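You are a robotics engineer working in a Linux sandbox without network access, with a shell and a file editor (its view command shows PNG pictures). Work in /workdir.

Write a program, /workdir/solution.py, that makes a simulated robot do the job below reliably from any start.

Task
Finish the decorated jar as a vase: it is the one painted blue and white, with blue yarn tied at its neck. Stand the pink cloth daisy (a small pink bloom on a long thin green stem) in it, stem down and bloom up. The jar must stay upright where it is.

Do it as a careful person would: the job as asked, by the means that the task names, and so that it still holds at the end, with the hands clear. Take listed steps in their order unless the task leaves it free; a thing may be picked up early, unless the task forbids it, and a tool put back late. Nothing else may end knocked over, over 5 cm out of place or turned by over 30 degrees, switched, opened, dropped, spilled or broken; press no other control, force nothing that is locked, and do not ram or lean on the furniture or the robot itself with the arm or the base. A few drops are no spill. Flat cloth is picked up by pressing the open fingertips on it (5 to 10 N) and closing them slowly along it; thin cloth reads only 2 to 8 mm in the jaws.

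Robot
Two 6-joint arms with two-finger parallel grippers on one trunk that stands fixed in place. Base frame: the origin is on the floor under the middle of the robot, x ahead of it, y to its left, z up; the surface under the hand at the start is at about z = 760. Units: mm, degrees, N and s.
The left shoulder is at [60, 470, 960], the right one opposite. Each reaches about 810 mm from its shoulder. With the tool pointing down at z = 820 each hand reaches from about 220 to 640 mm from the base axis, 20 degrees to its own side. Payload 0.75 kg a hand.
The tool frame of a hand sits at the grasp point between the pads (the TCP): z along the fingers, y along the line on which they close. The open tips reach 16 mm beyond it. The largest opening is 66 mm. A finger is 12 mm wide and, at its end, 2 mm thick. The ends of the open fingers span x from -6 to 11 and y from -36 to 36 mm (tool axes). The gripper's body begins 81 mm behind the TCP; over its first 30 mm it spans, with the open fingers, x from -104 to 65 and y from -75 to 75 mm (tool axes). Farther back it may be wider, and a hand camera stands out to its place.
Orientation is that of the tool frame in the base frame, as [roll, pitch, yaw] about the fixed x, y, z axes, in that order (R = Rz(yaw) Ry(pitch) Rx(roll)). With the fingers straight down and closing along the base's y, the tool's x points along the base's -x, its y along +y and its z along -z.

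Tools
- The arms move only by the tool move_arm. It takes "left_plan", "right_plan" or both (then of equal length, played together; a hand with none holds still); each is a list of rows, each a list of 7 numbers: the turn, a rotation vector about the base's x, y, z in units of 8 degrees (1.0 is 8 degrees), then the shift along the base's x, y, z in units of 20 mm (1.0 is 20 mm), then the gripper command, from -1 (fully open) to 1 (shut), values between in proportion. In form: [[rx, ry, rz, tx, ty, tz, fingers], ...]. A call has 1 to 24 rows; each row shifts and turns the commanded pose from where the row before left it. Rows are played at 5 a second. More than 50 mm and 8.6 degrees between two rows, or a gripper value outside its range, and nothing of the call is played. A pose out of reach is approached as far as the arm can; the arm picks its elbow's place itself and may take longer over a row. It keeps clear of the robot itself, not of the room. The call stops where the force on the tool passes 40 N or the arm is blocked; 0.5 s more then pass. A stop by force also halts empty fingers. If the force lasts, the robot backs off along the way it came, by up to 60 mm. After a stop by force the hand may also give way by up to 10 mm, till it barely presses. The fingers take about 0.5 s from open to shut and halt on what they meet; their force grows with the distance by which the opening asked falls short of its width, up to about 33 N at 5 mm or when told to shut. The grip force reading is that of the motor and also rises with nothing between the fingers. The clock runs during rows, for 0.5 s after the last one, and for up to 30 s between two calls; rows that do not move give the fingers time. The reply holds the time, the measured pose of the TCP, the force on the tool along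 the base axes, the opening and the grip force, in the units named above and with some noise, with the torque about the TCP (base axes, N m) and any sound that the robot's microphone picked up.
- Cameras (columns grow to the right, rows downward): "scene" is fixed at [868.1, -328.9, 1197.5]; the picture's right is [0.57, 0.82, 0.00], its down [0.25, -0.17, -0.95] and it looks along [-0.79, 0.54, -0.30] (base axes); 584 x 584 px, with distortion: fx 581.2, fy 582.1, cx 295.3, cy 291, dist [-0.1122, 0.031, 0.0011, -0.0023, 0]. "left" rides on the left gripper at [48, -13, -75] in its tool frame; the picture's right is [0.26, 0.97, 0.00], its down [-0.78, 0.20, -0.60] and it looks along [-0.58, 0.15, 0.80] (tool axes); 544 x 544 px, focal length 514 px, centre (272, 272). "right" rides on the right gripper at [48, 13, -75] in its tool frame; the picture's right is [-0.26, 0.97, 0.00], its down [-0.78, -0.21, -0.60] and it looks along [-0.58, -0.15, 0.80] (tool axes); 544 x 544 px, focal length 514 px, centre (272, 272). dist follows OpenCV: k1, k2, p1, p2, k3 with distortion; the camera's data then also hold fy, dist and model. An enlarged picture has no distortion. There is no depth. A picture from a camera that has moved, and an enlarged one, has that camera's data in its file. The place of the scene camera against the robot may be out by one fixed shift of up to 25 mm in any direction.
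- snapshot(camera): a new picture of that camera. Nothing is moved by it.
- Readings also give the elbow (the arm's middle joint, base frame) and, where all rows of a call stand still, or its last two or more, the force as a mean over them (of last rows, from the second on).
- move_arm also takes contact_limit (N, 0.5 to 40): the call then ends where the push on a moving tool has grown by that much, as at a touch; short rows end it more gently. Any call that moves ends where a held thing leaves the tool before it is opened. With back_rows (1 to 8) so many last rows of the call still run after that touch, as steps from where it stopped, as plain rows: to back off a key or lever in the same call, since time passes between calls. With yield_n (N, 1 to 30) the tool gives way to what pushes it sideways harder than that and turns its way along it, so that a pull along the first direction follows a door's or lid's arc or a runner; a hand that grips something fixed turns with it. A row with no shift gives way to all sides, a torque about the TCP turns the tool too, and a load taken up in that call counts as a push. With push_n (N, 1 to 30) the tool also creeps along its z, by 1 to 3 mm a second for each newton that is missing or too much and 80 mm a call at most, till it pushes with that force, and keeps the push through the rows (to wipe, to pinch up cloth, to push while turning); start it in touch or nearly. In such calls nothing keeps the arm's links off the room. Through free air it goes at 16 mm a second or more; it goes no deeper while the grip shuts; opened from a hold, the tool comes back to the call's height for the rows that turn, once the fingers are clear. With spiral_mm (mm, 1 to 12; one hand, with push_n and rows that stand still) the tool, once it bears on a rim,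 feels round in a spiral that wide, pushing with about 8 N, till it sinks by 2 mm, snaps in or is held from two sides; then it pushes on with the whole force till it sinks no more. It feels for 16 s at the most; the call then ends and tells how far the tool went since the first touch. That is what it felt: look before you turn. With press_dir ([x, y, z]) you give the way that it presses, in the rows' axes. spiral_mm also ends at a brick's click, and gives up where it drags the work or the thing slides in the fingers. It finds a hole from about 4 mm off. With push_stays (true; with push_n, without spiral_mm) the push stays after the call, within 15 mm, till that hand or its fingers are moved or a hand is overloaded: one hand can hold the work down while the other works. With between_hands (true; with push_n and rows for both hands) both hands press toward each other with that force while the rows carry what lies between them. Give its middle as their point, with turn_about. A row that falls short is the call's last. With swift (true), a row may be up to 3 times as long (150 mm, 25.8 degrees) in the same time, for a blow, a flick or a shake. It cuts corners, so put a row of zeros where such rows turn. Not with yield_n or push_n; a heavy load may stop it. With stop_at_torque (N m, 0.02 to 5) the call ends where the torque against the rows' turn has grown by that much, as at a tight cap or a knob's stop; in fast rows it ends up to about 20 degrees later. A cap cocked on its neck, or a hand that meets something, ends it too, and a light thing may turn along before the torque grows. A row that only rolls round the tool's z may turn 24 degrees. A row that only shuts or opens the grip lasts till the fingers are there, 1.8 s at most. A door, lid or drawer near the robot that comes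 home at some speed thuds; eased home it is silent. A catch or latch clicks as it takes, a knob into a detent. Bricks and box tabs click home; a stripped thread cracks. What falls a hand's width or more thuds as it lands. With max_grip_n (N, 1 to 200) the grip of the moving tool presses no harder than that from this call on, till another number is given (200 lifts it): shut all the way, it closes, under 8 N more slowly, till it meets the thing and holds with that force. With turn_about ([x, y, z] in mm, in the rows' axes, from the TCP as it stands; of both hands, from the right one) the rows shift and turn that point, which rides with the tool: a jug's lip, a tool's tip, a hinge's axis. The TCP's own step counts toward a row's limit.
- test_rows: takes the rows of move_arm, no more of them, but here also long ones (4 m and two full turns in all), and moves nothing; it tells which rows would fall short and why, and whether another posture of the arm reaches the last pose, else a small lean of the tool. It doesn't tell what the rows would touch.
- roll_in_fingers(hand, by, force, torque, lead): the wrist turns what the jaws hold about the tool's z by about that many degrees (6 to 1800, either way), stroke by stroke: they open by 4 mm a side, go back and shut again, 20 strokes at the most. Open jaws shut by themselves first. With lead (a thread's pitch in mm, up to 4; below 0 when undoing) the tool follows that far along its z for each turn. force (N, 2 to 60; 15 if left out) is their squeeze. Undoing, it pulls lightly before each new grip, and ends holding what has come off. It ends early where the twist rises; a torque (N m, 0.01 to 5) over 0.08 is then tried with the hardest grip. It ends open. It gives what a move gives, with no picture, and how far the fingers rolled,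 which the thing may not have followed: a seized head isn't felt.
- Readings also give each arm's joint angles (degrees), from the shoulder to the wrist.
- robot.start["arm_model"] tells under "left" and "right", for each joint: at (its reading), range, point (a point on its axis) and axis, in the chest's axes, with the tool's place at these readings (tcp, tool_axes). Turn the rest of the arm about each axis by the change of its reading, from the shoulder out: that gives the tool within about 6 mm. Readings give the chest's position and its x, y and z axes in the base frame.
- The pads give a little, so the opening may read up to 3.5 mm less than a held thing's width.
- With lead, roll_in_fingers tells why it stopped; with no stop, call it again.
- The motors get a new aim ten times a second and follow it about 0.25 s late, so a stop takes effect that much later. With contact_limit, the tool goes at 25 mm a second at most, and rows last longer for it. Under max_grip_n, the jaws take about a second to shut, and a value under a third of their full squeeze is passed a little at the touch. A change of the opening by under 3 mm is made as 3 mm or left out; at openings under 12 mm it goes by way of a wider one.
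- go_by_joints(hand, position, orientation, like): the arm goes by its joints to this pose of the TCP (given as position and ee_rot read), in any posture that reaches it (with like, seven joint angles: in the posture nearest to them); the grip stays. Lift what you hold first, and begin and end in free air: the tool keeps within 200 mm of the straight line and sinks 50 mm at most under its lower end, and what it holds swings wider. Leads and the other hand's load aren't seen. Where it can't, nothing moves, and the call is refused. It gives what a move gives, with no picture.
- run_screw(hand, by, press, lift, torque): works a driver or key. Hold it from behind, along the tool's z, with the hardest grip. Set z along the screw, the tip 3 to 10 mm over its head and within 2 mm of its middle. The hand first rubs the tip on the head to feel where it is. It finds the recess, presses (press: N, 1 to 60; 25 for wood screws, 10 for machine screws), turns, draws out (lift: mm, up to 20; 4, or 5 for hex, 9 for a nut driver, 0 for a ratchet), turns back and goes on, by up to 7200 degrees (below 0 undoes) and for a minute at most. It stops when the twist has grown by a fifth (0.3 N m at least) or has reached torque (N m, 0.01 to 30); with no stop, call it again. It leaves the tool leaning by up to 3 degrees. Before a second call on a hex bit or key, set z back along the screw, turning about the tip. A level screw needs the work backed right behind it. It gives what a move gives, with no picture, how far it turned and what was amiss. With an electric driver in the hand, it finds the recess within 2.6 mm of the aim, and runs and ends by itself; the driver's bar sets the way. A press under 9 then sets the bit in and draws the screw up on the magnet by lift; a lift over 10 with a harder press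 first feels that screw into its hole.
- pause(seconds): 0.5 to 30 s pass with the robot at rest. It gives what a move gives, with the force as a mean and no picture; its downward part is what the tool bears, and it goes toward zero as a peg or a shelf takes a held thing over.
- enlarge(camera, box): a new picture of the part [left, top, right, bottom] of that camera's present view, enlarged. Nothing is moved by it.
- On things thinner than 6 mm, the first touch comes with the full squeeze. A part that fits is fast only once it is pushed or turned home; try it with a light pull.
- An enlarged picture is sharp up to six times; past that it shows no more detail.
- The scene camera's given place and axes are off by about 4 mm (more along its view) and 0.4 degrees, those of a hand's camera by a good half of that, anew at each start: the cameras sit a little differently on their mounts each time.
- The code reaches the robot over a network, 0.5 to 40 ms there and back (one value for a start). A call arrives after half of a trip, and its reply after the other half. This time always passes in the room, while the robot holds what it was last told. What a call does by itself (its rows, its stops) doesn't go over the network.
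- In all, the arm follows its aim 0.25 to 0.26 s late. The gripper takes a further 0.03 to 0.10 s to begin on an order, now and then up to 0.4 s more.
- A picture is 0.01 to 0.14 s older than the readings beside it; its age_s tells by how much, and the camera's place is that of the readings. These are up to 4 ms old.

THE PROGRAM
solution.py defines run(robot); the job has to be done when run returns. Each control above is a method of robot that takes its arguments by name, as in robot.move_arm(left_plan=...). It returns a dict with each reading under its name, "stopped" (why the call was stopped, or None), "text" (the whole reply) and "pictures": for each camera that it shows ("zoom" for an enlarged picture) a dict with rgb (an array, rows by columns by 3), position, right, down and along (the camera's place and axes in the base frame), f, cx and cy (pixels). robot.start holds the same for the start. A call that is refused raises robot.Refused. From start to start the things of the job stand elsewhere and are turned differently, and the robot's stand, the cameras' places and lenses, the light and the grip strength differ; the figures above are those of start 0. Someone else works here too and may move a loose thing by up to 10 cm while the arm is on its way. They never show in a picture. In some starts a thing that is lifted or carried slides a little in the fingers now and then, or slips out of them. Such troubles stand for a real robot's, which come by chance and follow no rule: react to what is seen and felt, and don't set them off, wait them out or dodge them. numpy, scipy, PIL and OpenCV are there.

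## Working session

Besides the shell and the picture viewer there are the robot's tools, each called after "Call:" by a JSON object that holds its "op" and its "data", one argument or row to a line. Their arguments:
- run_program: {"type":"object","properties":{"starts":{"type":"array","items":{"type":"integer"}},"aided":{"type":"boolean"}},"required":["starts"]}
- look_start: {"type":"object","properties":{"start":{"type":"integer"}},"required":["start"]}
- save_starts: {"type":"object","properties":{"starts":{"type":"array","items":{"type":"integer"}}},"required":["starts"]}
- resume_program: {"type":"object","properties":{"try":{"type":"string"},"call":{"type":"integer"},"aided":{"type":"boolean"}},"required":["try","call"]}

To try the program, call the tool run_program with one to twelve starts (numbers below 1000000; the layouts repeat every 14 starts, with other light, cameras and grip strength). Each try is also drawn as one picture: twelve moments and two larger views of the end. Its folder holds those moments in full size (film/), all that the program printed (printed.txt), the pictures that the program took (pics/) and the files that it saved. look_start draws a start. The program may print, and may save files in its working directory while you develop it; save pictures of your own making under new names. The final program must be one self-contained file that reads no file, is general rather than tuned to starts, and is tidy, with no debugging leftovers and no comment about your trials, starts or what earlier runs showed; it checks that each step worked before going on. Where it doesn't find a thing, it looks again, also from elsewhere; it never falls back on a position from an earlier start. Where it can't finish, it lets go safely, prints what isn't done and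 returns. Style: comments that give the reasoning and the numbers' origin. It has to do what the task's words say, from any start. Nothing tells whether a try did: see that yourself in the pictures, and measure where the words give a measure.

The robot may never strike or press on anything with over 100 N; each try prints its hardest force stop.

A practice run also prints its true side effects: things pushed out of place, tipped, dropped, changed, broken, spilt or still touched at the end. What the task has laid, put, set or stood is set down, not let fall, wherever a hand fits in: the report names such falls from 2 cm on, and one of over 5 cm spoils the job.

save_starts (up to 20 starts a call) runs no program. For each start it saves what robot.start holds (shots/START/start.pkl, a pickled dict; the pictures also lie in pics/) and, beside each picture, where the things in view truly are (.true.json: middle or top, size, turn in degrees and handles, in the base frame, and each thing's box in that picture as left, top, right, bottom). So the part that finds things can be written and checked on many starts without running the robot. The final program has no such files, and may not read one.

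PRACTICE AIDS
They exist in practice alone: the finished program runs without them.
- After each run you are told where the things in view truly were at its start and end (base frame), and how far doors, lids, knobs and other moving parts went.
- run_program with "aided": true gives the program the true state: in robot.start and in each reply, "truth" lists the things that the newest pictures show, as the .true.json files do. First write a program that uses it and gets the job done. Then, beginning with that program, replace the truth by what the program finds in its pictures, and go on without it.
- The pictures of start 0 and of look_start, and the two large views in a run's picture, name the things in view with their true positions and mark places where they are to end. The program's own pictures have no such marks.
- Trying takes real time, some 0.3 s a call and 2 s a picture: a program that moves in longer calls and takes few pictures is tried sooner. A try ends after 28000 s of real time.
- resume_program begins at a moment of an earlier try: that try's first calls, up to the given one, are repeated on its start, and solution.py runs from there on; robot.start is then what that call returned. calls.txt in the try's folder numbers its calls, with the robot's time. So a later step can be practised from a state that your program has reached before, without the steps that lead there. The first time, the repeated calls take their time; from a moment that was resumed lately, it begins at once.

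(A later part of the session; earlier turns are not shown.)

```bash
    centres = balls[:, :3] - eye
    share = np.clip(centres @ lines.T / (lines ** 2).sum(1), 0, 1)
    return (distance(centres[:, None], share[..., None] * lines) - balls[:, 3:]).min()


# Ways to bend a swing, the mildest first: bulges of the first three joints, and a lead or lag of the wrist.
DETOURS = sorted(itertools.product((0, -12, 12, -25, 25), (0, -8, -18, -32), (0, -14, 14), (0, -0.25, 0.25)),
                 key=lambda d: np.linalg.norm(np.multiply(d, (1, 0.8, 0.8, 40))))


def route(arm, start, goal, jar, others=None, hold=None):
    """Joint angles, one set for each row, of a clear swing from start to goal; None if there is none."""
    def path_of(count, *detour):
        share = (1 - np.cos(np.linspace(0, np.pi, count + 1)))[:, None] / 2
        return start + share * (goal - start) + np.sin(np.pi * share) * np.r_[detour[:3], detour[3] * (goal - start)[3:]]

    for detour in DETOURS:
        path = path_of(30, *detour)
        # The elbow must not come near straight, where the robot might choose to flip it.
        if path[:, 2].min() < min(30, start[2], goal[2]) - 0.1 or arm.margin(path) < min(0, arm.margin(start)) - 0.1:
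            continue
        balls = arm.balls(path, hold)
        # Keep 45 mm from what is known, for sag and lag, and 75 mm from the table, for the low things on it.
        gaps = np.minimum(room(balls, jar, others), 0.6 * (balls[..., 2] - balls[..., 3] - TABLE_Z).min(1))
        # The ends may be closer than that; from them the gap has to widen with the way gone.
        travel = np.r_[0, np.cumsum(distance(balls[1:], balls[:-1]).max(1))]
        wanted = np.minimum(45, np.minimum(gaps[0] + travel / 8, gaps[-1] + (travel[-1] - travel) / 8) - 6)
        if (gaps >= wanted).all():
            # At most 40 mm and 0.12 rad a row, safely under the 50 mm and 8.6 degrees allowed.
            chain, rotations = arm.forward(path)
            swings = Rotation.from_matrix(rotations[1:] @ rotations[:-1].transpose(0, 2, 1)).magnitude()
            rows = 30 * max(distance(chain[1:, 6], chain[:-1, 6]).max() / 40, swings.max() / 0.12)
            return path_of(int(rows) + 2, *detour)
    return None


# A way to take the daisy from above: the place on its stem, the side of the hand's camera (-1: towards the tip),
# the fingers' tilt towards the tip and their roll about the stem.
Grasp = namedtuple("Grasp", "from_top side tilt roll")
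# The stem is bare between the bloom's cup (to 14 mm from the top) and the leaves (43 to 115 mm), and below those.
# Only a hold near the top stays above the jar's rim; the two low ones serve to fetch the daisy to a better place.
# Tilted fingers overhang the bloom, so they keep farther from it.
GRASPS = [Grasp(*g) for g in itertools.product((32, 38, 135, 170), (-1, 1), (5, 15, -5, 25, -15, -30), (0, 10, -10))
          if g[0] == (38 if g[2] > 15 else 32) or g[0] > 115]


def grasp_pose(daisy, grasp, clearance=1.5):
    """The tool's true pose for a grasp, with the fingertips at least the clearance over the table."""
    across = unit(np.cross(UP, daisy.axis))
    y, z = -grasp.side * across, turn(across, grasp.tilt) @ np.cross(across, daisy.axis)
    rotation = turn(daisy.axis, grasp.roll) @ np.column_stack([np.cross(y, z), y, z])
    position = daisy.at(grasp.from_top) - rotation @ PINCH
    lowest = (position + FINGERTIPS @ rotation.T)[:, 2].min()
    return position + max(TABLE_Z + clearance - lowest, 0) * UP, rotation


def upright_pose(hold, heading, jar, tip_height, lean=0.0):
    """Tool pose with the fingers on this heading and the stem in the jar's neck, its tip this high over the table."""
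    rotation = align(hold.axis, UP)
    rotation = turn(level(heading + 90), lean) @ turn(UP, angle_about(UP, rotation[:, 2], level(heading))) @ rotation
    tip = Rod(jar + (JAR_HEIGHT - 25) * UP, rotation @ hold.axis).at_height(TABLE_Z + tip_height)
    return tip - rotation @ hold.tip, rotation


def rim_gap(hold, jar):
    """Gap between hand and jar when a daisy held in this way stands on the jar's floor."""
    position, rotation = upright_pose(hold, 0.0, jar, JAR_FLOOR, LEAN)
    return jar_gap(np.c_[position + HAND_BALLS[:, :3] @ rotation.T, HAND_BALLS[:, 3]], jar)


def over_mouth(jar):
    """Points of the stem over the jar that the cameras should see."""
    return jar + np.outer(JAR_HEIGHT + np.array([10, 70, 130]), UP)


def insertions(arm, hold, jar):
    """Yields (heading, joint angles from over the mouth to the end of the retreat) for all headings in reach."""
    for heading in range(0, 360, 10):
        position, rotation = upright_pose(hold, heading, jar, JAR_FLOOR, LEAN)
        joints = arm.solve_all([upright_pose(hold, heading, jar, JAR_HEIGHT + 60), upright_pose(hold, heading, jar, 60),
                                (position, rotation), (position - RETREAT * level(heading), rotation)])
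        if joints is not None and room(arm.balls(joints, hold)[:, :-8]).min() > 15:
            yield heading, joints


Carry = namedtuple("Carry", "cost heading joints path")


def plan_carry(arm, start, hold, jar, eye, avoid=()):
    """The best Carry from these joint angles, or None.

    Good ones leave the joints room for corrections, do not hide the stem from the eye and keep off the headings
    to avoid.
    """
    options = []
    for heading, joints in insertions(arm, hold, jar):
        cost = 3 * max(22 - arm.margin(joints), 0) + max(45 - joints[:, 2].min(), 0)
        cost += max(15 - sight(eye, over_mouth(jar), arm.balls(joints[0], hold)[:, :-8]), 0)
        cost += sum(3 * max(40 - angle_between(level(heading), level(h)), 0) for h in avoid)
        options.append((cost + 0.1 * np.abs(joints[0] - start).max(), heading, joints))
    for cost, heading, joints in sorted(options, key=lambda o: o[0])[:5]:
        path = route(arm, start, joints[0], jar, hold=hold)
        if path is not None:
            return Carry(cost, heading, joints, path)
    return None


def reaches_jar(arm, jar):
    """Whether the arm can stand a daisy that it holds in the plainest way in the jar."""
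    daisy = Rod.resting(LYING_Z * UP, 0.0)
    return any(insertions(arm, daisy.held_by(*grasp_pose(daisy, GRASPS[0])), jar))


Pick = namedtuple("Pick", "cost arm grasp hover carry")


def plan_pick(arms, daisy, jar, eye):
    """The best Pick, or None. Its carry is None if the daisy has to be laid down and taken again."""
    options = []
    for arm, grasp in itertools.product(arms, GRASPS):
        position, rotation = grasp_pose(daisy, grasp)
        joints = arm.solve_all([(position, rotation), (position + HOVER * UP, rotation)])
        gap = -1 if joints is None else room(arm.balls(joints)[:, :12 + len(HAND_BALLS)], jar).min()
        if gap > 4:
            # Best is a hand nearly upright, with its camera on the stem, room beside the jar and joints to spare.
            cost = grasp.from_top / 2 + 40 * (grasp.side > 0) + abs(grasp.tilt - 5) + 2 * abs(grasp.roll)
            cost += 4 * max(22 - gap, 0) + 2 * max(15 - arm.margin(joints), 0) + max(45 - joints[:, 2].min(), 0)
            options.append((cost, arm, grasp, joints[1], daisy.held_by(position, rotation)))
    best, able = None, [arm for arm in arms if reaches_jar(arm, jar)]
    for cost, arm, grasp, hover, hold in sorted(options, key=lambda o: o[0]):
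        if best and cost >= best.cost:
            break
        carry = plan_carry(arm, hover, hold, jar, eye) if arm in able and rim_gap(hold, jar) > 10 else None
        cost += carry.cost if carry else 300
        if not best or cost < best.cost:
            best = Pick(cost, arm, grasp, hover, carry)
    return best


def viewpoints(arm, target, slopes):
    """Yields (cost, eye, joint angles) with the hand's camera looking down at the target by one of the slopes."""
    for heading, far, slope in itertools.product(range(0, 360, 15), (420, 520, 680, 850, 1050), slopes):
        along = -np.cos(np.radians(slope)) * level(heading) - np.sin(np.radians(slope)) * UP
        right = level(heading - 90)
        rotation = np.column_stack([right, np.cross(along, right), along]) @ arm.mount[1].T
        eye = target - far * along
        joints = arm.solve(eye - rotation @ arm.mount[0], rotation)
        if joints is not None:
            # Near the target is sharp; near the shoulder keeps the hand off tall things at the back of the table.
            cost = far / 10 + abs(slope - slopes[0]) + 0.05 * np.abs(joints - arm.joints).max()
            yield cost + 0.3 * max(distance(eye[:2], arm.shoulder[:2]) - 480, 0), eye, joints


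E
```

```text
(no output)
```

```bash
cd /workdir && ls dev && cat dev/p1.py
```

```text
collect.py
ev.py
ev2.py
geo.py
holds.py
last_full.py
lib.py
m2.py
main.py
main_v1.py
main_v2.py
mont.py
p1.py
p2.py
part_arm.py
part_collect.py
part_find.py
part_plan.py
part_view.py
rd.py
s.sh
t1.py
t2.py
t3.py
t4.py
t5.py
t6.py
t7.py
t8.py
t9.py
tail.py
"""Stands the pink cloth daisy in the blue and white jar.

The arms are soft and their readings are some degrees off, so nothing is placed by readings alone:

1. The print of the table cloth ties all pictures together and gives the true pose of each camera and hand.
2. The jar is found by its two colours, the daisy as a pink spot with a straight green stem running from it.
3. One hand pinches the stem just under the bloom and turns level, so that the stem hangs plumb.
4. The scene camera and the other hand's camera guide the stem through the mouth and down to the jar's floor.
5. The hand opens and draws back, and the cameras check that the daisy stands.

A step that fails raises Trouble; the hand backs out and the job goes on from what is then seen.
Units are mm and degrees, places are in the base frame, and a pose is (position, rotation matrix).
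"""
import itertools
from collections import Counter, namedtuple

import cv2
import numpy as np
from scipy.optimize import least_squares
from scipy.spatial.transform import Rotation

UP = np.array([0.0, 0.0, 1.0])
TABLE_Z = 760.0  # Given with the task.

# Measured sizes of the two things. The jar is 81 mm square with round corners; its radius is taken over the corners.
JAR_HEIGHT, JAR_RADIUS, JAR_FLOOR, MOUTH_RADIUS = 135.0, 44.0, 8.0, 28.0
DAISY_LENGTH, BLOOM_RADIUS, STEM_RADIUS = 215.0, 21.0, 1.7
LYING_Z = TABLE_Z + 19.5  # A lying daisy rests on its petals and its tip: this is the middle of its bloom.
STANDING_Z = TABLE_Z + 205  # The same for a daisy that leans in the jar by the 20 to 25 degrees that the mouth allows.

# Gripper commands. Ajar (43 mm) leaves the bloom in sight; narrow (20 mm) keeps yarn beside the stem out of the pinch.
OPEN, AJAR, NARROW, SHUT = -1.0, -0.3, 0.4, 1.0
SQUEEZE = 15  # N: plenty for a few grams, and half of what the fingers can do.
# Tool axes, from the gripper's description. The stem is pinched in the middle of the fingers' width and 9 mm from
# their ends, so that the ends pass over any yarn that lies under a daisy propped up by its bloom.
PINCH = np.array([2.5, 0.0, 7.0])
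FINGERTIPS = np.array([[x, y, 16.0] for x in (-6, 11) for y in (-11, 11)])
# Balls (x, y, z, radius) that cover the wrist, the gripper's body, its camera and the open fingers, in tool axes.
HAND_BALLS = np.array([
    [0, 0, -200, 42], [0, 0, -150, 42], [0, 0, -100, 30], [0, 52, -98, 28], [0, -52, -98, 28],
    [-78, 0, -104, 33], [-42, 0, -118, 26], [48, 0, -85, 20],
    [0, 42, -58, 26], [0, -42, -58, 26], [0, 34, -24, 16], [0, -34, -24, 16]], float)
# The robot's own stand, measured: the box of the plank that carries the arms, and the pole behind it.
PLANK = np.array([[-290.0, -630.0, 770.0], [165.0, 630.0, 840.0]])
POLE = np.array([-250.0, 0.0])

HOVER = 80.0  # Height over the grasp where the arm's swings begin and end; joint friction eats up to 20 mm of it.
LEAN = 8.0  # The daisy is let go leaning away from the hand, so that it tips away from the fingers.
RETREAT = 110.0  # Takes the fingers past the bloom whichever way it leans: 70 mm of lean, its radius and a margin.


class Trouble(Exception):
    """A step did not work."""


# ---------------------------------------------------------------- geometry

def unit(v):
    return v / np.linalg.norm(v, axis=-1, keepdims=True)


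def flat(v):
    """The horizontal direction of v."""
    return unit(v * np.array([1.0, 1.0, 0.0]))


def turn(axis, degrees):
    """Rotation matrix (or a stack of them) about a unit axis."""
    return Rotation.from_rotvec(np.multiply.outer(np.radians(degrees), axis)).as_matrix()


def level(degrees):
    """Horizontal unit vector(s) with this heading."""
    a = np.radians(degrees)
    return np.stack([np.cos(a), np.sin(a), np.zeros_like(a)], -1)


def angle_about(axis, a, b):
    """Signed angle that turns a towards b about the axis."""
    return np.degrees(np.arctan2(axis @ np.cross(a, b), a @ b - (a @ axis) * (b @ axis)))


def angle_between(a, b):
    return np.degrees(np.arctan2(np.linalg.norm(np.cross(a, b)), a @ b))


def align(a, b):
    """Smallest rotation that takes the unit vector a to b."""
    return turn(unit(np.cross(a, b) + 1e-12), angle_between(a, b))


def distance(a, b):
    return np.linalg.norm(a - b, axis=-1)


def ramp(value, low, high):
    """0 below low, 1 above high, and linear between them."""
    return np.clip((value - low) / (high - low), 0, 1)


def square_grid(steps):
    """All horizontal offsets with x and y taken from the steps."""
    return np.stack(np.meshgrid(steps, steps, 0.0), -1).reshape(-1, 3)


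class Rod:
    """The daisy's axis: the middle of the bloom's top, and the unit vector from the stem's tip towards it."""

    def __init__(self, top, axis):
        self.top, self.axis = np.asarray(top, float), unit(np.asarray(axis, float))

    @classmethod
    def resting(cls, top, heading):
        """With the tip on the table."""
        rise = np.clip((top[2] - TABLE_Z - STEM_RADIUS) / DAISY_LENGTH, 0, 0.85)
        return cls(top, np.sqrt(1 - rise ** 2) * level(heading) + rise * UP)

    @property
    def tip(self):
        return self.at(DAISY_LENGTH)

    def at(self, from_top):
        return self.top - np.multiply.outer(from_top, self.axis)

    def at_height(self, z):
        return self.top + self.axis * (z - self.top[2]) / self.axis[2]

    def ends(self):
        return self.at([0, DAISY_LENGTH])

    def turned(self, from_top, axis):
        """Swung about one of its points into this direction."""
        return Rod(self.at(from_top) + from_top * axis, axis)

    def placed(self, position, rotation):
        """From the axes of a tool at this pose to the base frame."""
        return Rod(position + rotation @ self.top, rotation @ self.axis)

    def held_by(self, position, rotation):
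        """From the base frame to the axes of a tool at this pose."""
        return Rod((self.top - position) @ rotation, self.axis @ rotation)


# ---------------------------------------------------------------- cameras

def camera_pose(picture):
    axes = np.column_stack([picture["right"], picture["down"], picture["along"]])
    return np.array(picture["position"], float), Rotation.from_matrix(axes).as_matrix()


def sample(image, pixels):
    """Interpolated values of an image at an array of pixel places."""
    grid = pixels.reshape(-1, pixels.shape[-2], 2).astype(np.float32)
    values = cv2.remap(image, grid, None, cv2.INTER_LINEAR, borderMode=cv2.BORDER_REPLICATE)
    return values.reshape(pixels.shape[:-1] + image.shape[2:])


class Station:
    """One placing of a camera, with the error of its given pose: a turn (degrees) about a pivot, and a shift (mm)."""

    def __init__(self, name, pivot, error=np.zeros(6)):
        self.name, self.pivot, self.error = name, np.array(pivot, float), error
        self.matches = 0  # How many spots of the cloth tie it to other stations.

    def correct(self, position, rotation, error=None):
        """The true pose of something that is read at this one."""
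        error = self.error if error is None else error
        fix = cv2.Rodrigues(np.radians(error[:3]))[0]
        return self.pivot + fix @ (position - self.pivot) + error[3:], fix @ rotation

    def reading_for(self, position, rotation):
        """What the tool has to read to be truly at this pose; on a short way its error travels with it."""
        return position - self.error[3:], cv2.Rodrigues(np.radians(self.error[:3]))[0].T @ rotation


class View:
    """A picture with its camera model and its colour maps (0 to 1)."""

    def __init__(self, picture, station):
        self.station, self.given = station, camera_pose(picture)
        self.focal = np.array([picture["f"], picture.get("fy", picture["f"])])
        self.centre = np.array([picture["cx"], picture["cy"]]) - 0.5
        self.dist = np.array(picture.get("dist", np.zeros(5)), float)
        self.size = np.array(picture["rgb"].shape[1::-1])
        # Differences of logarithms are colour ratios, which stay the same in light and shade. The ramps lie between
        # each thing's colour and the cloth's, with about 0.1 to spare for a camera's colour cast.
        self.log = np.log(picture["rgb"].astype(np.float32) + 8)
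        red, green, blue = cv2.GaussianBlur(self.log, (0, 0), 0.8).transpose(2, 0, 1)
        self.pink = ramp(red - green, 0.15, 0.35) * ramp(blue - green + 0.15 * (red - green), -0.05, 0.08)
        self.blue = ramp(green - red, 0.3, 0.5) * ramp(blue - green, -0.12, 0.02)
        self.white = ramp(blue - green, -0.12, -0.02) * (1 - self.blue) * ramp(green - np.median(green), -0.9, -0.5)
        self.cloth = ramp(2 * green - red - blue, 0.05, 0.25) * ramp(green - blue, 0.0, 0.1)
        # Green against red tells the stem from the cloth best; the other two channels vary more within the print.
        self.tint = np.dstack([green - red, 0.4 * (green - blue), 0.35 * green])

    @property
    def pose(self):
        return self.station.correct(*self.given)

    @property
    def eye(self):
        return self.pose[0]

    def project(self, points):
        eye, axes = self.pose
        local = (points - eye) @ axes
        spots = np.clip(local[..., :2] / np.maximum(local[..., 2:], 1e-3), -3, 3)
        if self.dist.any():
            k1, k2, p1, p2, k3 = self.dist
            x, y = spots[..., 0], spots[..., 1]
            r2 = np.minimum(x * x + y * y, 1)  # The lens model holds in the picture only; far outside it folds back.
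            gain = 1 + r2 * (k1 + r2 * (k2 + r2 * k3))
            spots = np.stack([x * gain + 2 * p1 * x * y + p2 * (r2 + 2 * x * x),
                              y * gain + p1 * (r2 + 2 * y * y) + 2 * p2 * x * y], -1)
        return spots * self.focal + self.centre

    def rays(self, pixels):
        spots = ((pixels - self.centre) / self.focal).reshape(-1, 1, 2)
        spots = cv2.undistortPoints(spots, np.eye(3), self.dist).reshape(-1, 2)
        return unit(np.c_[spots, np.ones(len(spots))] @ self.pose[1].T)

    def down_to(self, rays, z):
        """Where the rays reach this height; those that do not sink end far away."""
        return self.eye + rays * (z - self.eye[2]) / np.minimum(rays[..., 2:], -0.02)

    def scale(self, points):
        """Pixels per millimetre at these points."""
        eye, axes = self.pose
        return self.focal[0] / np.maximum((points - eye) @ axes[:, 2], 1.0)

    def inside(self, pixels):
        return ((pixels >= 0) & (pixels <= self.size - 1)).all(-1)

    def shows(self, points):
        return self.inside(self.project(points))

    def read(self, image, points):
        """A colour map's values at points of the room; 0 outside the picture."""
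        pixels = self.project(points)
        return sample(image, pixels) * self.inside(pixels)


def table_to_camera(position, rotation):
    """Homography from table points (x, y, 1) to directions in the camera."""
    return rotation.T @ np.column_stack([[1, 0, 0], [0, 1, 0], TABLE_Z * UP - position])


class Patch:
    """The cloth's print in one picture, as features of its plan view at 1 mm a pixel.

    Plan views look alike from all sides and need no turning or scaling to be compared.
    """

    def __init__(self, view):
        self.station, self.given = view.station, view.given
        self.drawn_by = table_to_camera(*view.pose)
        self.points, self.looks = np.zeros((0, 2)), None
        grid = np.stack(np.meshgrid(*[np.linspace(0, n - 1, 16) for n in view.size]), -1).reshape(-1, 2)
        ground = view.down_to(view.rays(grid), TABLE_Z)
        # Seen at less than 15 degrees (sine 1 / 3.8) the print is too smeared to be of use.
        ground = ground[distance(ground, view.eye) < 3.8 * (view.eye[2] - TABLE_Z), :2]
        if len(ground) < 8:
            return
        middle = np.median(ground, 0)
        low, high = np.maximum(ground.min(0), middle - 450), np.minimum(ground.max(0), middle + 450)
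        x, y = np.meshgrid(np.arange(low[0], high[0] + 20), np.arange(low[1], high[1] + 20))
        pixels = view.project(np.stack([x, y, np.full_like(x, TABLE_Z)], -1))
        blur = np.clip(0.3 * view.scale(np.r_[middle, TABLE_Z]), 0.3, 3)
        grey = sample(cv2.GaussianBlur(view.log[..., :2].mean(-1), (0, 0), blur), pixels)
        # Whatever is wider than a printed leaf's lobe is lighting and is taken out.
        grey = np.clip(128 + 130 * (grey - cv2.GaussianBlur(grey, (0, 0), 12)), 0, 255).astype(np.uint8)
        cloth = view.inside(pixels) & (cv2.GaussianBlur(sample(view.cloth, pixels), (0, 0), 5) > 0.3)
        sift = cv2.SIFT_create(contrastThreshold=0.02)
        found = sift.detect(grey, cv2.erode(cloth.astype(np.uint8), np.ones((9, 9))))
        found = sorted({k.pt: k for k in found if k.size < 16}.values(), key=lambda k: -k.response)[:1200]
        if len(found) >= 12:
            unturned = [cv2.KeyPoint(*k.pt, k.size, 0, k.response, k.octave) for k in found]
            found, self.looks = sift.compute(grey, unturned)
            self.points = np.array([k.pt for k in found]) + low

    def to_table(self, error=None):
        """Homography from the plan view as it was drawn to the table."""
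        return np.linalg.solve(table_to_camera(*self.station.correct(*self.given, error)), self.drawn_by)

    def placed(self):
        return cv2.perspectiveTransform(self.points[None], self.to_table())[0]

    def match(self, other):
        """Pairs of plan points that show the same spot of the cloth in both patches, or None."""
        # The print repeats, so only partners within what 6 degrees make at arm's length are considered.
        near = (distance(self.placed()[:, None], other.placed()) < 130).astype(np.uint8)
        pairs = [m for m in cv2.BFMatcher().knnMatch(self.looks, other.looks, 2, mask=near) if len(m) == 2]
        pairs = np.array([(a.queryIdx, a.trainIdx) for a, b in pairs if a.distance < 0.8 * b.distance])
        # Any 4 pairs fit a homography; 14 do not by chance.
        if len(pairs) < 14:
            return None
        mine, theirs = self.points[pairs[:, 0]], other.points[pairs[:, 1]]
        good = np.flatnonzero(cv2.findHomography(mine, theirs, cv2.RANSAC, 1.5)[1])
        if len(set(pairs[good, 1])) < 14:
            return None
        good = good[::len(good) // 60 + 1]
        return mine[good], theirs[good]


class Survey:
    """Finds the errors of all stations from the spots of cloth that their pictures share."""

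    def __init__(self):
        self.stations, self.patches, self.links = [], [], []

    def add(self, view):
        new = Patch(view)
        if not len(new.points):
            return
        if view.station not in self.stations:
            self.stations.append(view.station)
        shared = [(view.shows(np.c_[p.placed(), np.full(len(p.points), TABLE_Z)]).sum(), p)
                  for p in self.patches if p.station is not view.station]
        links = []
        # A handful of partners fixes a pose; more only cost time.
        for _, old in sorted(shared, key=lambda s: -s[0])[:8]:
            pairs = new.match(old) if len(links) < 5 else None
            if pairs is not None:
                links.append((new, old, *pairs))
        if links and not self.adjust(self.links + links):
            return
        for _, old, points, _ in links:
            new.station.matches += len(points)
            old.station.matches += len(points)
        self.patches.append(new)
        self.links += links

    def adjust(self, links):
        """Fits the scene's station and the 8 newest of the hands. False if the links cannot all be right."""
        hands = [s for s in self.stations if s.name != "scene"]
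        free = [s for s in self.stations if s not in hands[:-8]]
        links = [k for k in links if k[0].station in free or k[1].station in free]
        patches = {p for k in links for p in k[:2]}
        # Standard deviations from the robot's description: the scene camera is true in its axes but shifted by up
        # to 25 mm, a hand is some millimetres and 2 to 6 degrees off. A feature is good to about 0.8 mm.
        spread = np.array([np.repeat([0.3, 12] if s.name == "scene" else [3, 4], 3) for s in free])

        def misfit(errors):
            error_of = dict(zip(free, errors.reshape(-1, 6)))
            maps = {p: p.to_table(error_of.get(p.station)) for p in patches}
            gaps = [cv2.perspectiveTransform(b[None], np.linalg.solve(maps[p], maps[q]))[0] - a for p, q, a, b in links]
            return np.r_[np.concatenate(gaps).ravel() / 0.8, errors / spread.ravel()]

        fit = least_squares(misfit, np.concatenate([s.error for s in free]), xtol=1e-4, ftol=1e-5, max_nfev=25)
        errors = fit.x.reshape(-1, 6)
        if np.abs(errors / spread).max() > 4.5 or np.percentile(np.abs(fit.fun), 98) > 3:
            return False
        for station, error in zip(free, errors):
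            station.error = error
        return True


# ---------------------------------------------------------------- finding things

def spots(view, image):
    """(ray, solid angle) of each patch of a colour map that is more than grain."""
    _, _, stats, centres = cv2.connectedComponentsWithStats(cv2.dilate((image > 0.5).astype(np.uint8), np.ones((3, 3))))
    return [(view.rays(centre)[0], area / view.focal.prod())
            for centre, area in zip(centres[1:], stats[1:, cv2.CC_STAT_AREA]) if area > 12]


def bloom_sized(solid_angle, far):
    """A bloom shows 1400 mm2 of its face, more with blur, and little when it is edge on and half hidden."""
    return 70 < solid_angle * far ** 2 < 2800


def blooms_at(view, z):
    """Where the pink spots of a view would be at this height, if they then have a bloom's size."""
    places = [(view.down_to(ray, z), size) for ray, size in spots(view, view.pink)]
    return [place for place, size in places if bloom_sized(size, distance(place, view.eye))]


def blooms_in_space(views):
    """Places where two cameras both see a pink spot of a bloom's size."""
    sightings = [(view, *spot) for view in views for spot in spots(view, view.pink)]
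    places = []
    for (a, ray_a, size_a), (b, ray_b, size_b) in itertools.combinations(sightings, 2):
        if 15 < angle_between(ray_a, ray_b) < 165:
            far_a, far_b = np.linalg.lstsq(np.column_stack([ray_a, -ray_b]), b.eye - a.eye, rcond=None)[0]
            on_a, on_b = a.eye + far_a * ray_a, b.eye + far_b * ray_b
            # The middles of two views of one bloom differ by up to half its radius.
            if min(far_a, far_b) > 0 and distance(on_a, on_b) < 12:
                if bloom_sized(size_a, far_a) and bloom_sized(size_b, far_b):
                    places.append((on_a + on_b) / 2)
    return places


def jar_fit(view, places):
    """How well a jar at each place agrees with the picture (up to 1), and its shares of blue and white.

    The jar is blue up to 55 mm and white from there to its shoulder at 110 mm. Blue beside it or ahead of its foot
    counts against a place: that centres the fit and rules out blue things of another size.
    """
    towards = flat(view.eye - places.mean(0))
    front = turn(UP, np.arange(-80, 81, 16)) @ towards
    sides = np.outer([-47, -43, 43, 47], np.cross(UP, towards))

    def mean_at(image, ring, heights):
        return view.read(image, places[:, None] + (ring[:, None] + np.outer(heights, UP)).reshape(-1, 3)).mean(1)

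    blue = mean_at(view.blue, 37 * front, np.arange(3, 50, 6.5))
    white = mean_at(view.white, 36 * front, np.arange(64, 106, 8))
    spill = mean_at(view.blue, sides, [12, 24, 36, 48]) + mean_at(view.blue, 46 * front, [0])
    return 0.6 * blue + 0.4 * white - 0.3 * spill, blue, white


def find_jar(views, in_reach):
    """The middle of the jar's foot, or None if no view shows more than half of it."""
    best, jar, tried = 0.5, None, []
    for view in views:
        for ray, size in spots(view, view.blue):
            # The blue band's face is about 4400 mm2; its middle is 28 mm up and as far ahead of the jar's axis.
            face = view.down_to(ray, TABLE_Z + 28)
            place = face - 28 * UP + 28 * flat(ray)
            if not 400 < size * distance(face, view.eye) ** 2 < 11000 or not in_reach(place):
                continue
            if any(distance(place, p) < 25 for p in tried):
                continue
            for reach in (40, 10):
                places = place + square_grid(np.linspace(-reach, reach, 17))
                fits = np.array([jar_fit(v, places) for v in views])
                total = fits[:, 0].sum(0)
                weights = np.maximum(total - 0.97 * total.max(), 0) + 1e-9
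                place = weights @ places / weights.sum()
            tried.append(place)
            score, blue, white = fits[:, :, total.argmax()].T
            score = np.max(score * (blue > 0.55) * (white > 0.3))
            if score > best:
                best, jar = score, place
    return jar


def stem_evidence(view, points, axes):
    """For lines sampled at points (n, m, 3): how much each sample looks like a piece of stem, -0.3 to 1.

    The cloth is green too, so colour is not enough. A stem differs from what lies on both sides of it in the same
    way, is a purer green than that, and hardly changes along its length.
    """
    middle = view.project(points)
    step = view.project(points + STEM_RADIUS * unit(np.cross(axes[:, None], points - view.eye))) - middle
    left, inner_a, inner_b, right = (sample(view.tint, middle + k * step) for k in (-1.9, -0.35, 0.35, 1.9))
    inner = (inner_a + inner_b) / 2
    contrast = np.sqrt(np.maximum(((inner - left) * (inner - right)).sum(-1), 0))
    greener = np.minimum(inner_a[..., 0], inner_b[..., 0]) - np.maximum(left[..., 0], right[..., 0])
    change = distance(inner[:, 1:], inner[:, :-1])
    change = np.minimum(np.c_[change[:, :1], change], np.c_[change, change[:, -1:]])
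    green = ramp(inner[..., 0], 0.05, 0.22) * ramp(inner[..., 1], 0.0, 0.08)
    # The print's own grain makes about 0.04 in these units, a plainly visible stem 0.2.
    evidence = (contrast + np.clip(greener, -0.1, 0.1) - 1.5 * change - 0.04) / 0.15
    return np.clip(evidence, -0.3, 1) * green * view.inside(middle)


# The stem in one view: how many mm of it were seen, its line, and the samples' places along it with their evidence.
Trace = namedtuple("Trace", "view seen rod marks evidence")


def trace(view, guess, pivot, spin, swing, slide, span):
    """The best line within this swing about the spin axis and this sideways slide of the guess.

    Pivot and span are measured from the daisy's top. The first pass steps by less than the stem's radius, so that
    it cannot be missed; the second refines it.
    """
    marks = np.linspace(*span, 36)
    centre, axis = guess.at(pivot), guess.axis
    pitch = np.degrees(STEM_RADIUS / np.abs(marks - pivot).max())
    for turns, slides in ((np.arange(-swing, swing, pitch), np.arange(-slide, slide + 0.1, 1.25)),
                          (np.linspace(-1.5, 1.5, 13) * pitch, np.linspace(-1.5, 1.5, 11))):
        axes = np.repeat(turn(spin, turns) @ axis, len(slides), 0)
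        centres = centre + unit(np.cross(spin, axes)) * np.tile(slides, len(turns))[:, None]
        evidence = stem_evidence(view, centres[:, None] + (pivot - marks)[:, None] * axes[:, None], axes)
        best = evidence.sum(1).argmax()
        centre, axis = centres[best], axes[best]
    return Trace(view, evidence[best].mean() * np.ptp(marks), Rod(centre + pivot * axis, axis), marks, evidence[best])


def traces_near(views, guess, pivot, swing, slide, span):
    """The stem's line in each view that shows it near the guess, the clearest first."""
    traces = []
    for view in views:
        marks = np.linspace(*span, 40)
        marks = marks[view.shows(guess.at(marks))]
        side = np.cross(unit(guess.at(pivot) - view.eye), guess.axis)
        # A piece under 20 mm, or one seen within 15 degrees of end on, has no direction to speak of.
        if len(marks) and np.ptp(marks) > 20 and np.linalg.norm(side) > 0.25:
            found = trace(view, guess, pivot, unit(np.cross(guess.axis, side)), swing, slide, marks[[0, -1]])
            # What the print gives by chance grows with the root of the length and stays under twice that.
            if found.seen > 2 * np.sqrt(np.ptp(marks)):
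                traces.append(found)
    return sorted(traces, key=lambda t: -t.seen)


def spread_of(traces):
    """The widest angle between the traces' planes of sight, 0 to 90 degrees."""
    normals = [np.cross(t.rod.axis, t.rod.top - t.view.eye) for t in traces]
    return max([90 - abs(90 - angle_between(a, b)) for a, b in itertools.combinations(normals, 2)], default=0)


def fuse(guess, traces, slack=np.full(6, 25.0)):
    """The rod that lies in the planes of sight of all traces; what they leave open stays as guessed.

    Slack is the guess's uncertainty (mm) in x, y and z of the top and of the tip; a clear trace is good to 0.5 mm.
    """
    rows, sums = [np.eye(6) / slack], [guess.ends().ravel() / slack]
    for view, _, rod, marks, evidence in traces:
        normal = unit(np.cross(rod.axis, rod.top - view.eye))
        share, weight = marks / DAISY_LENGTH, np.maximum(evidence, 0) / 3
        rows.append(weight[:, None] * np.c_[np.outer(1 - share, normal), np.outer(share, normal)])
        sums.append(weight * (normal @ view.eye))
    top, tip = np.linalg.lstsq(np.vstack(rows), np.concatenate(sums), rcond=None)[0].reshape(2, 3)
    return Rod(top, top - tip)


def slide_to_bloom(views, rod, reach):
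    """Moves the rod along itself till its top is in the bloom. Returns the best view's fit (up to 1) and the Rod."""
    shifts = np.arange(-reach, reach + 0.1, 0.5)
    spokes = turn(rod.axis, np.arange(0, 360, 15)) @ unit(np.cross(rod.axis, views[0].eye - rod.top))

    def ring(view, radius, depth):
        return view.read(view.pink, rod.at(depth - shifts)[:, None] + radius * spokes).mean(1)

    # The petals form a shallow cup: two rings that lie on it should be pink, two just outside it should not.
    fits = np.array([ring(v, 10, 6) + ring(v, 15, 3.5) - ring(v, 27, 1) - ring(v, 27, 7) for v in views]) / 2
    total = fits.sum(0)
    weights = np.maximum(total - 0.85 * total.max(), 0) + 1e-9
    return fits[:, total.argmax()].max(), Rod(rod.at(-weights @ shifts / weights.sum()), rod.axis)


def resting_daisy(view, bloom):
    """Tries every heading from a pink spot. Returns the length of stem seen (0 if it is no daisy) and the Rod."""
    found = trace(view, Rod.resting(bloom, 0.0), 0, UP, 180, 10, (20, DAISY_LENGTH - 8))
    fit, rod = slide_to_bloom([view], found.rod, 20)
    return found.seen * (fit > 0.2), rod
```

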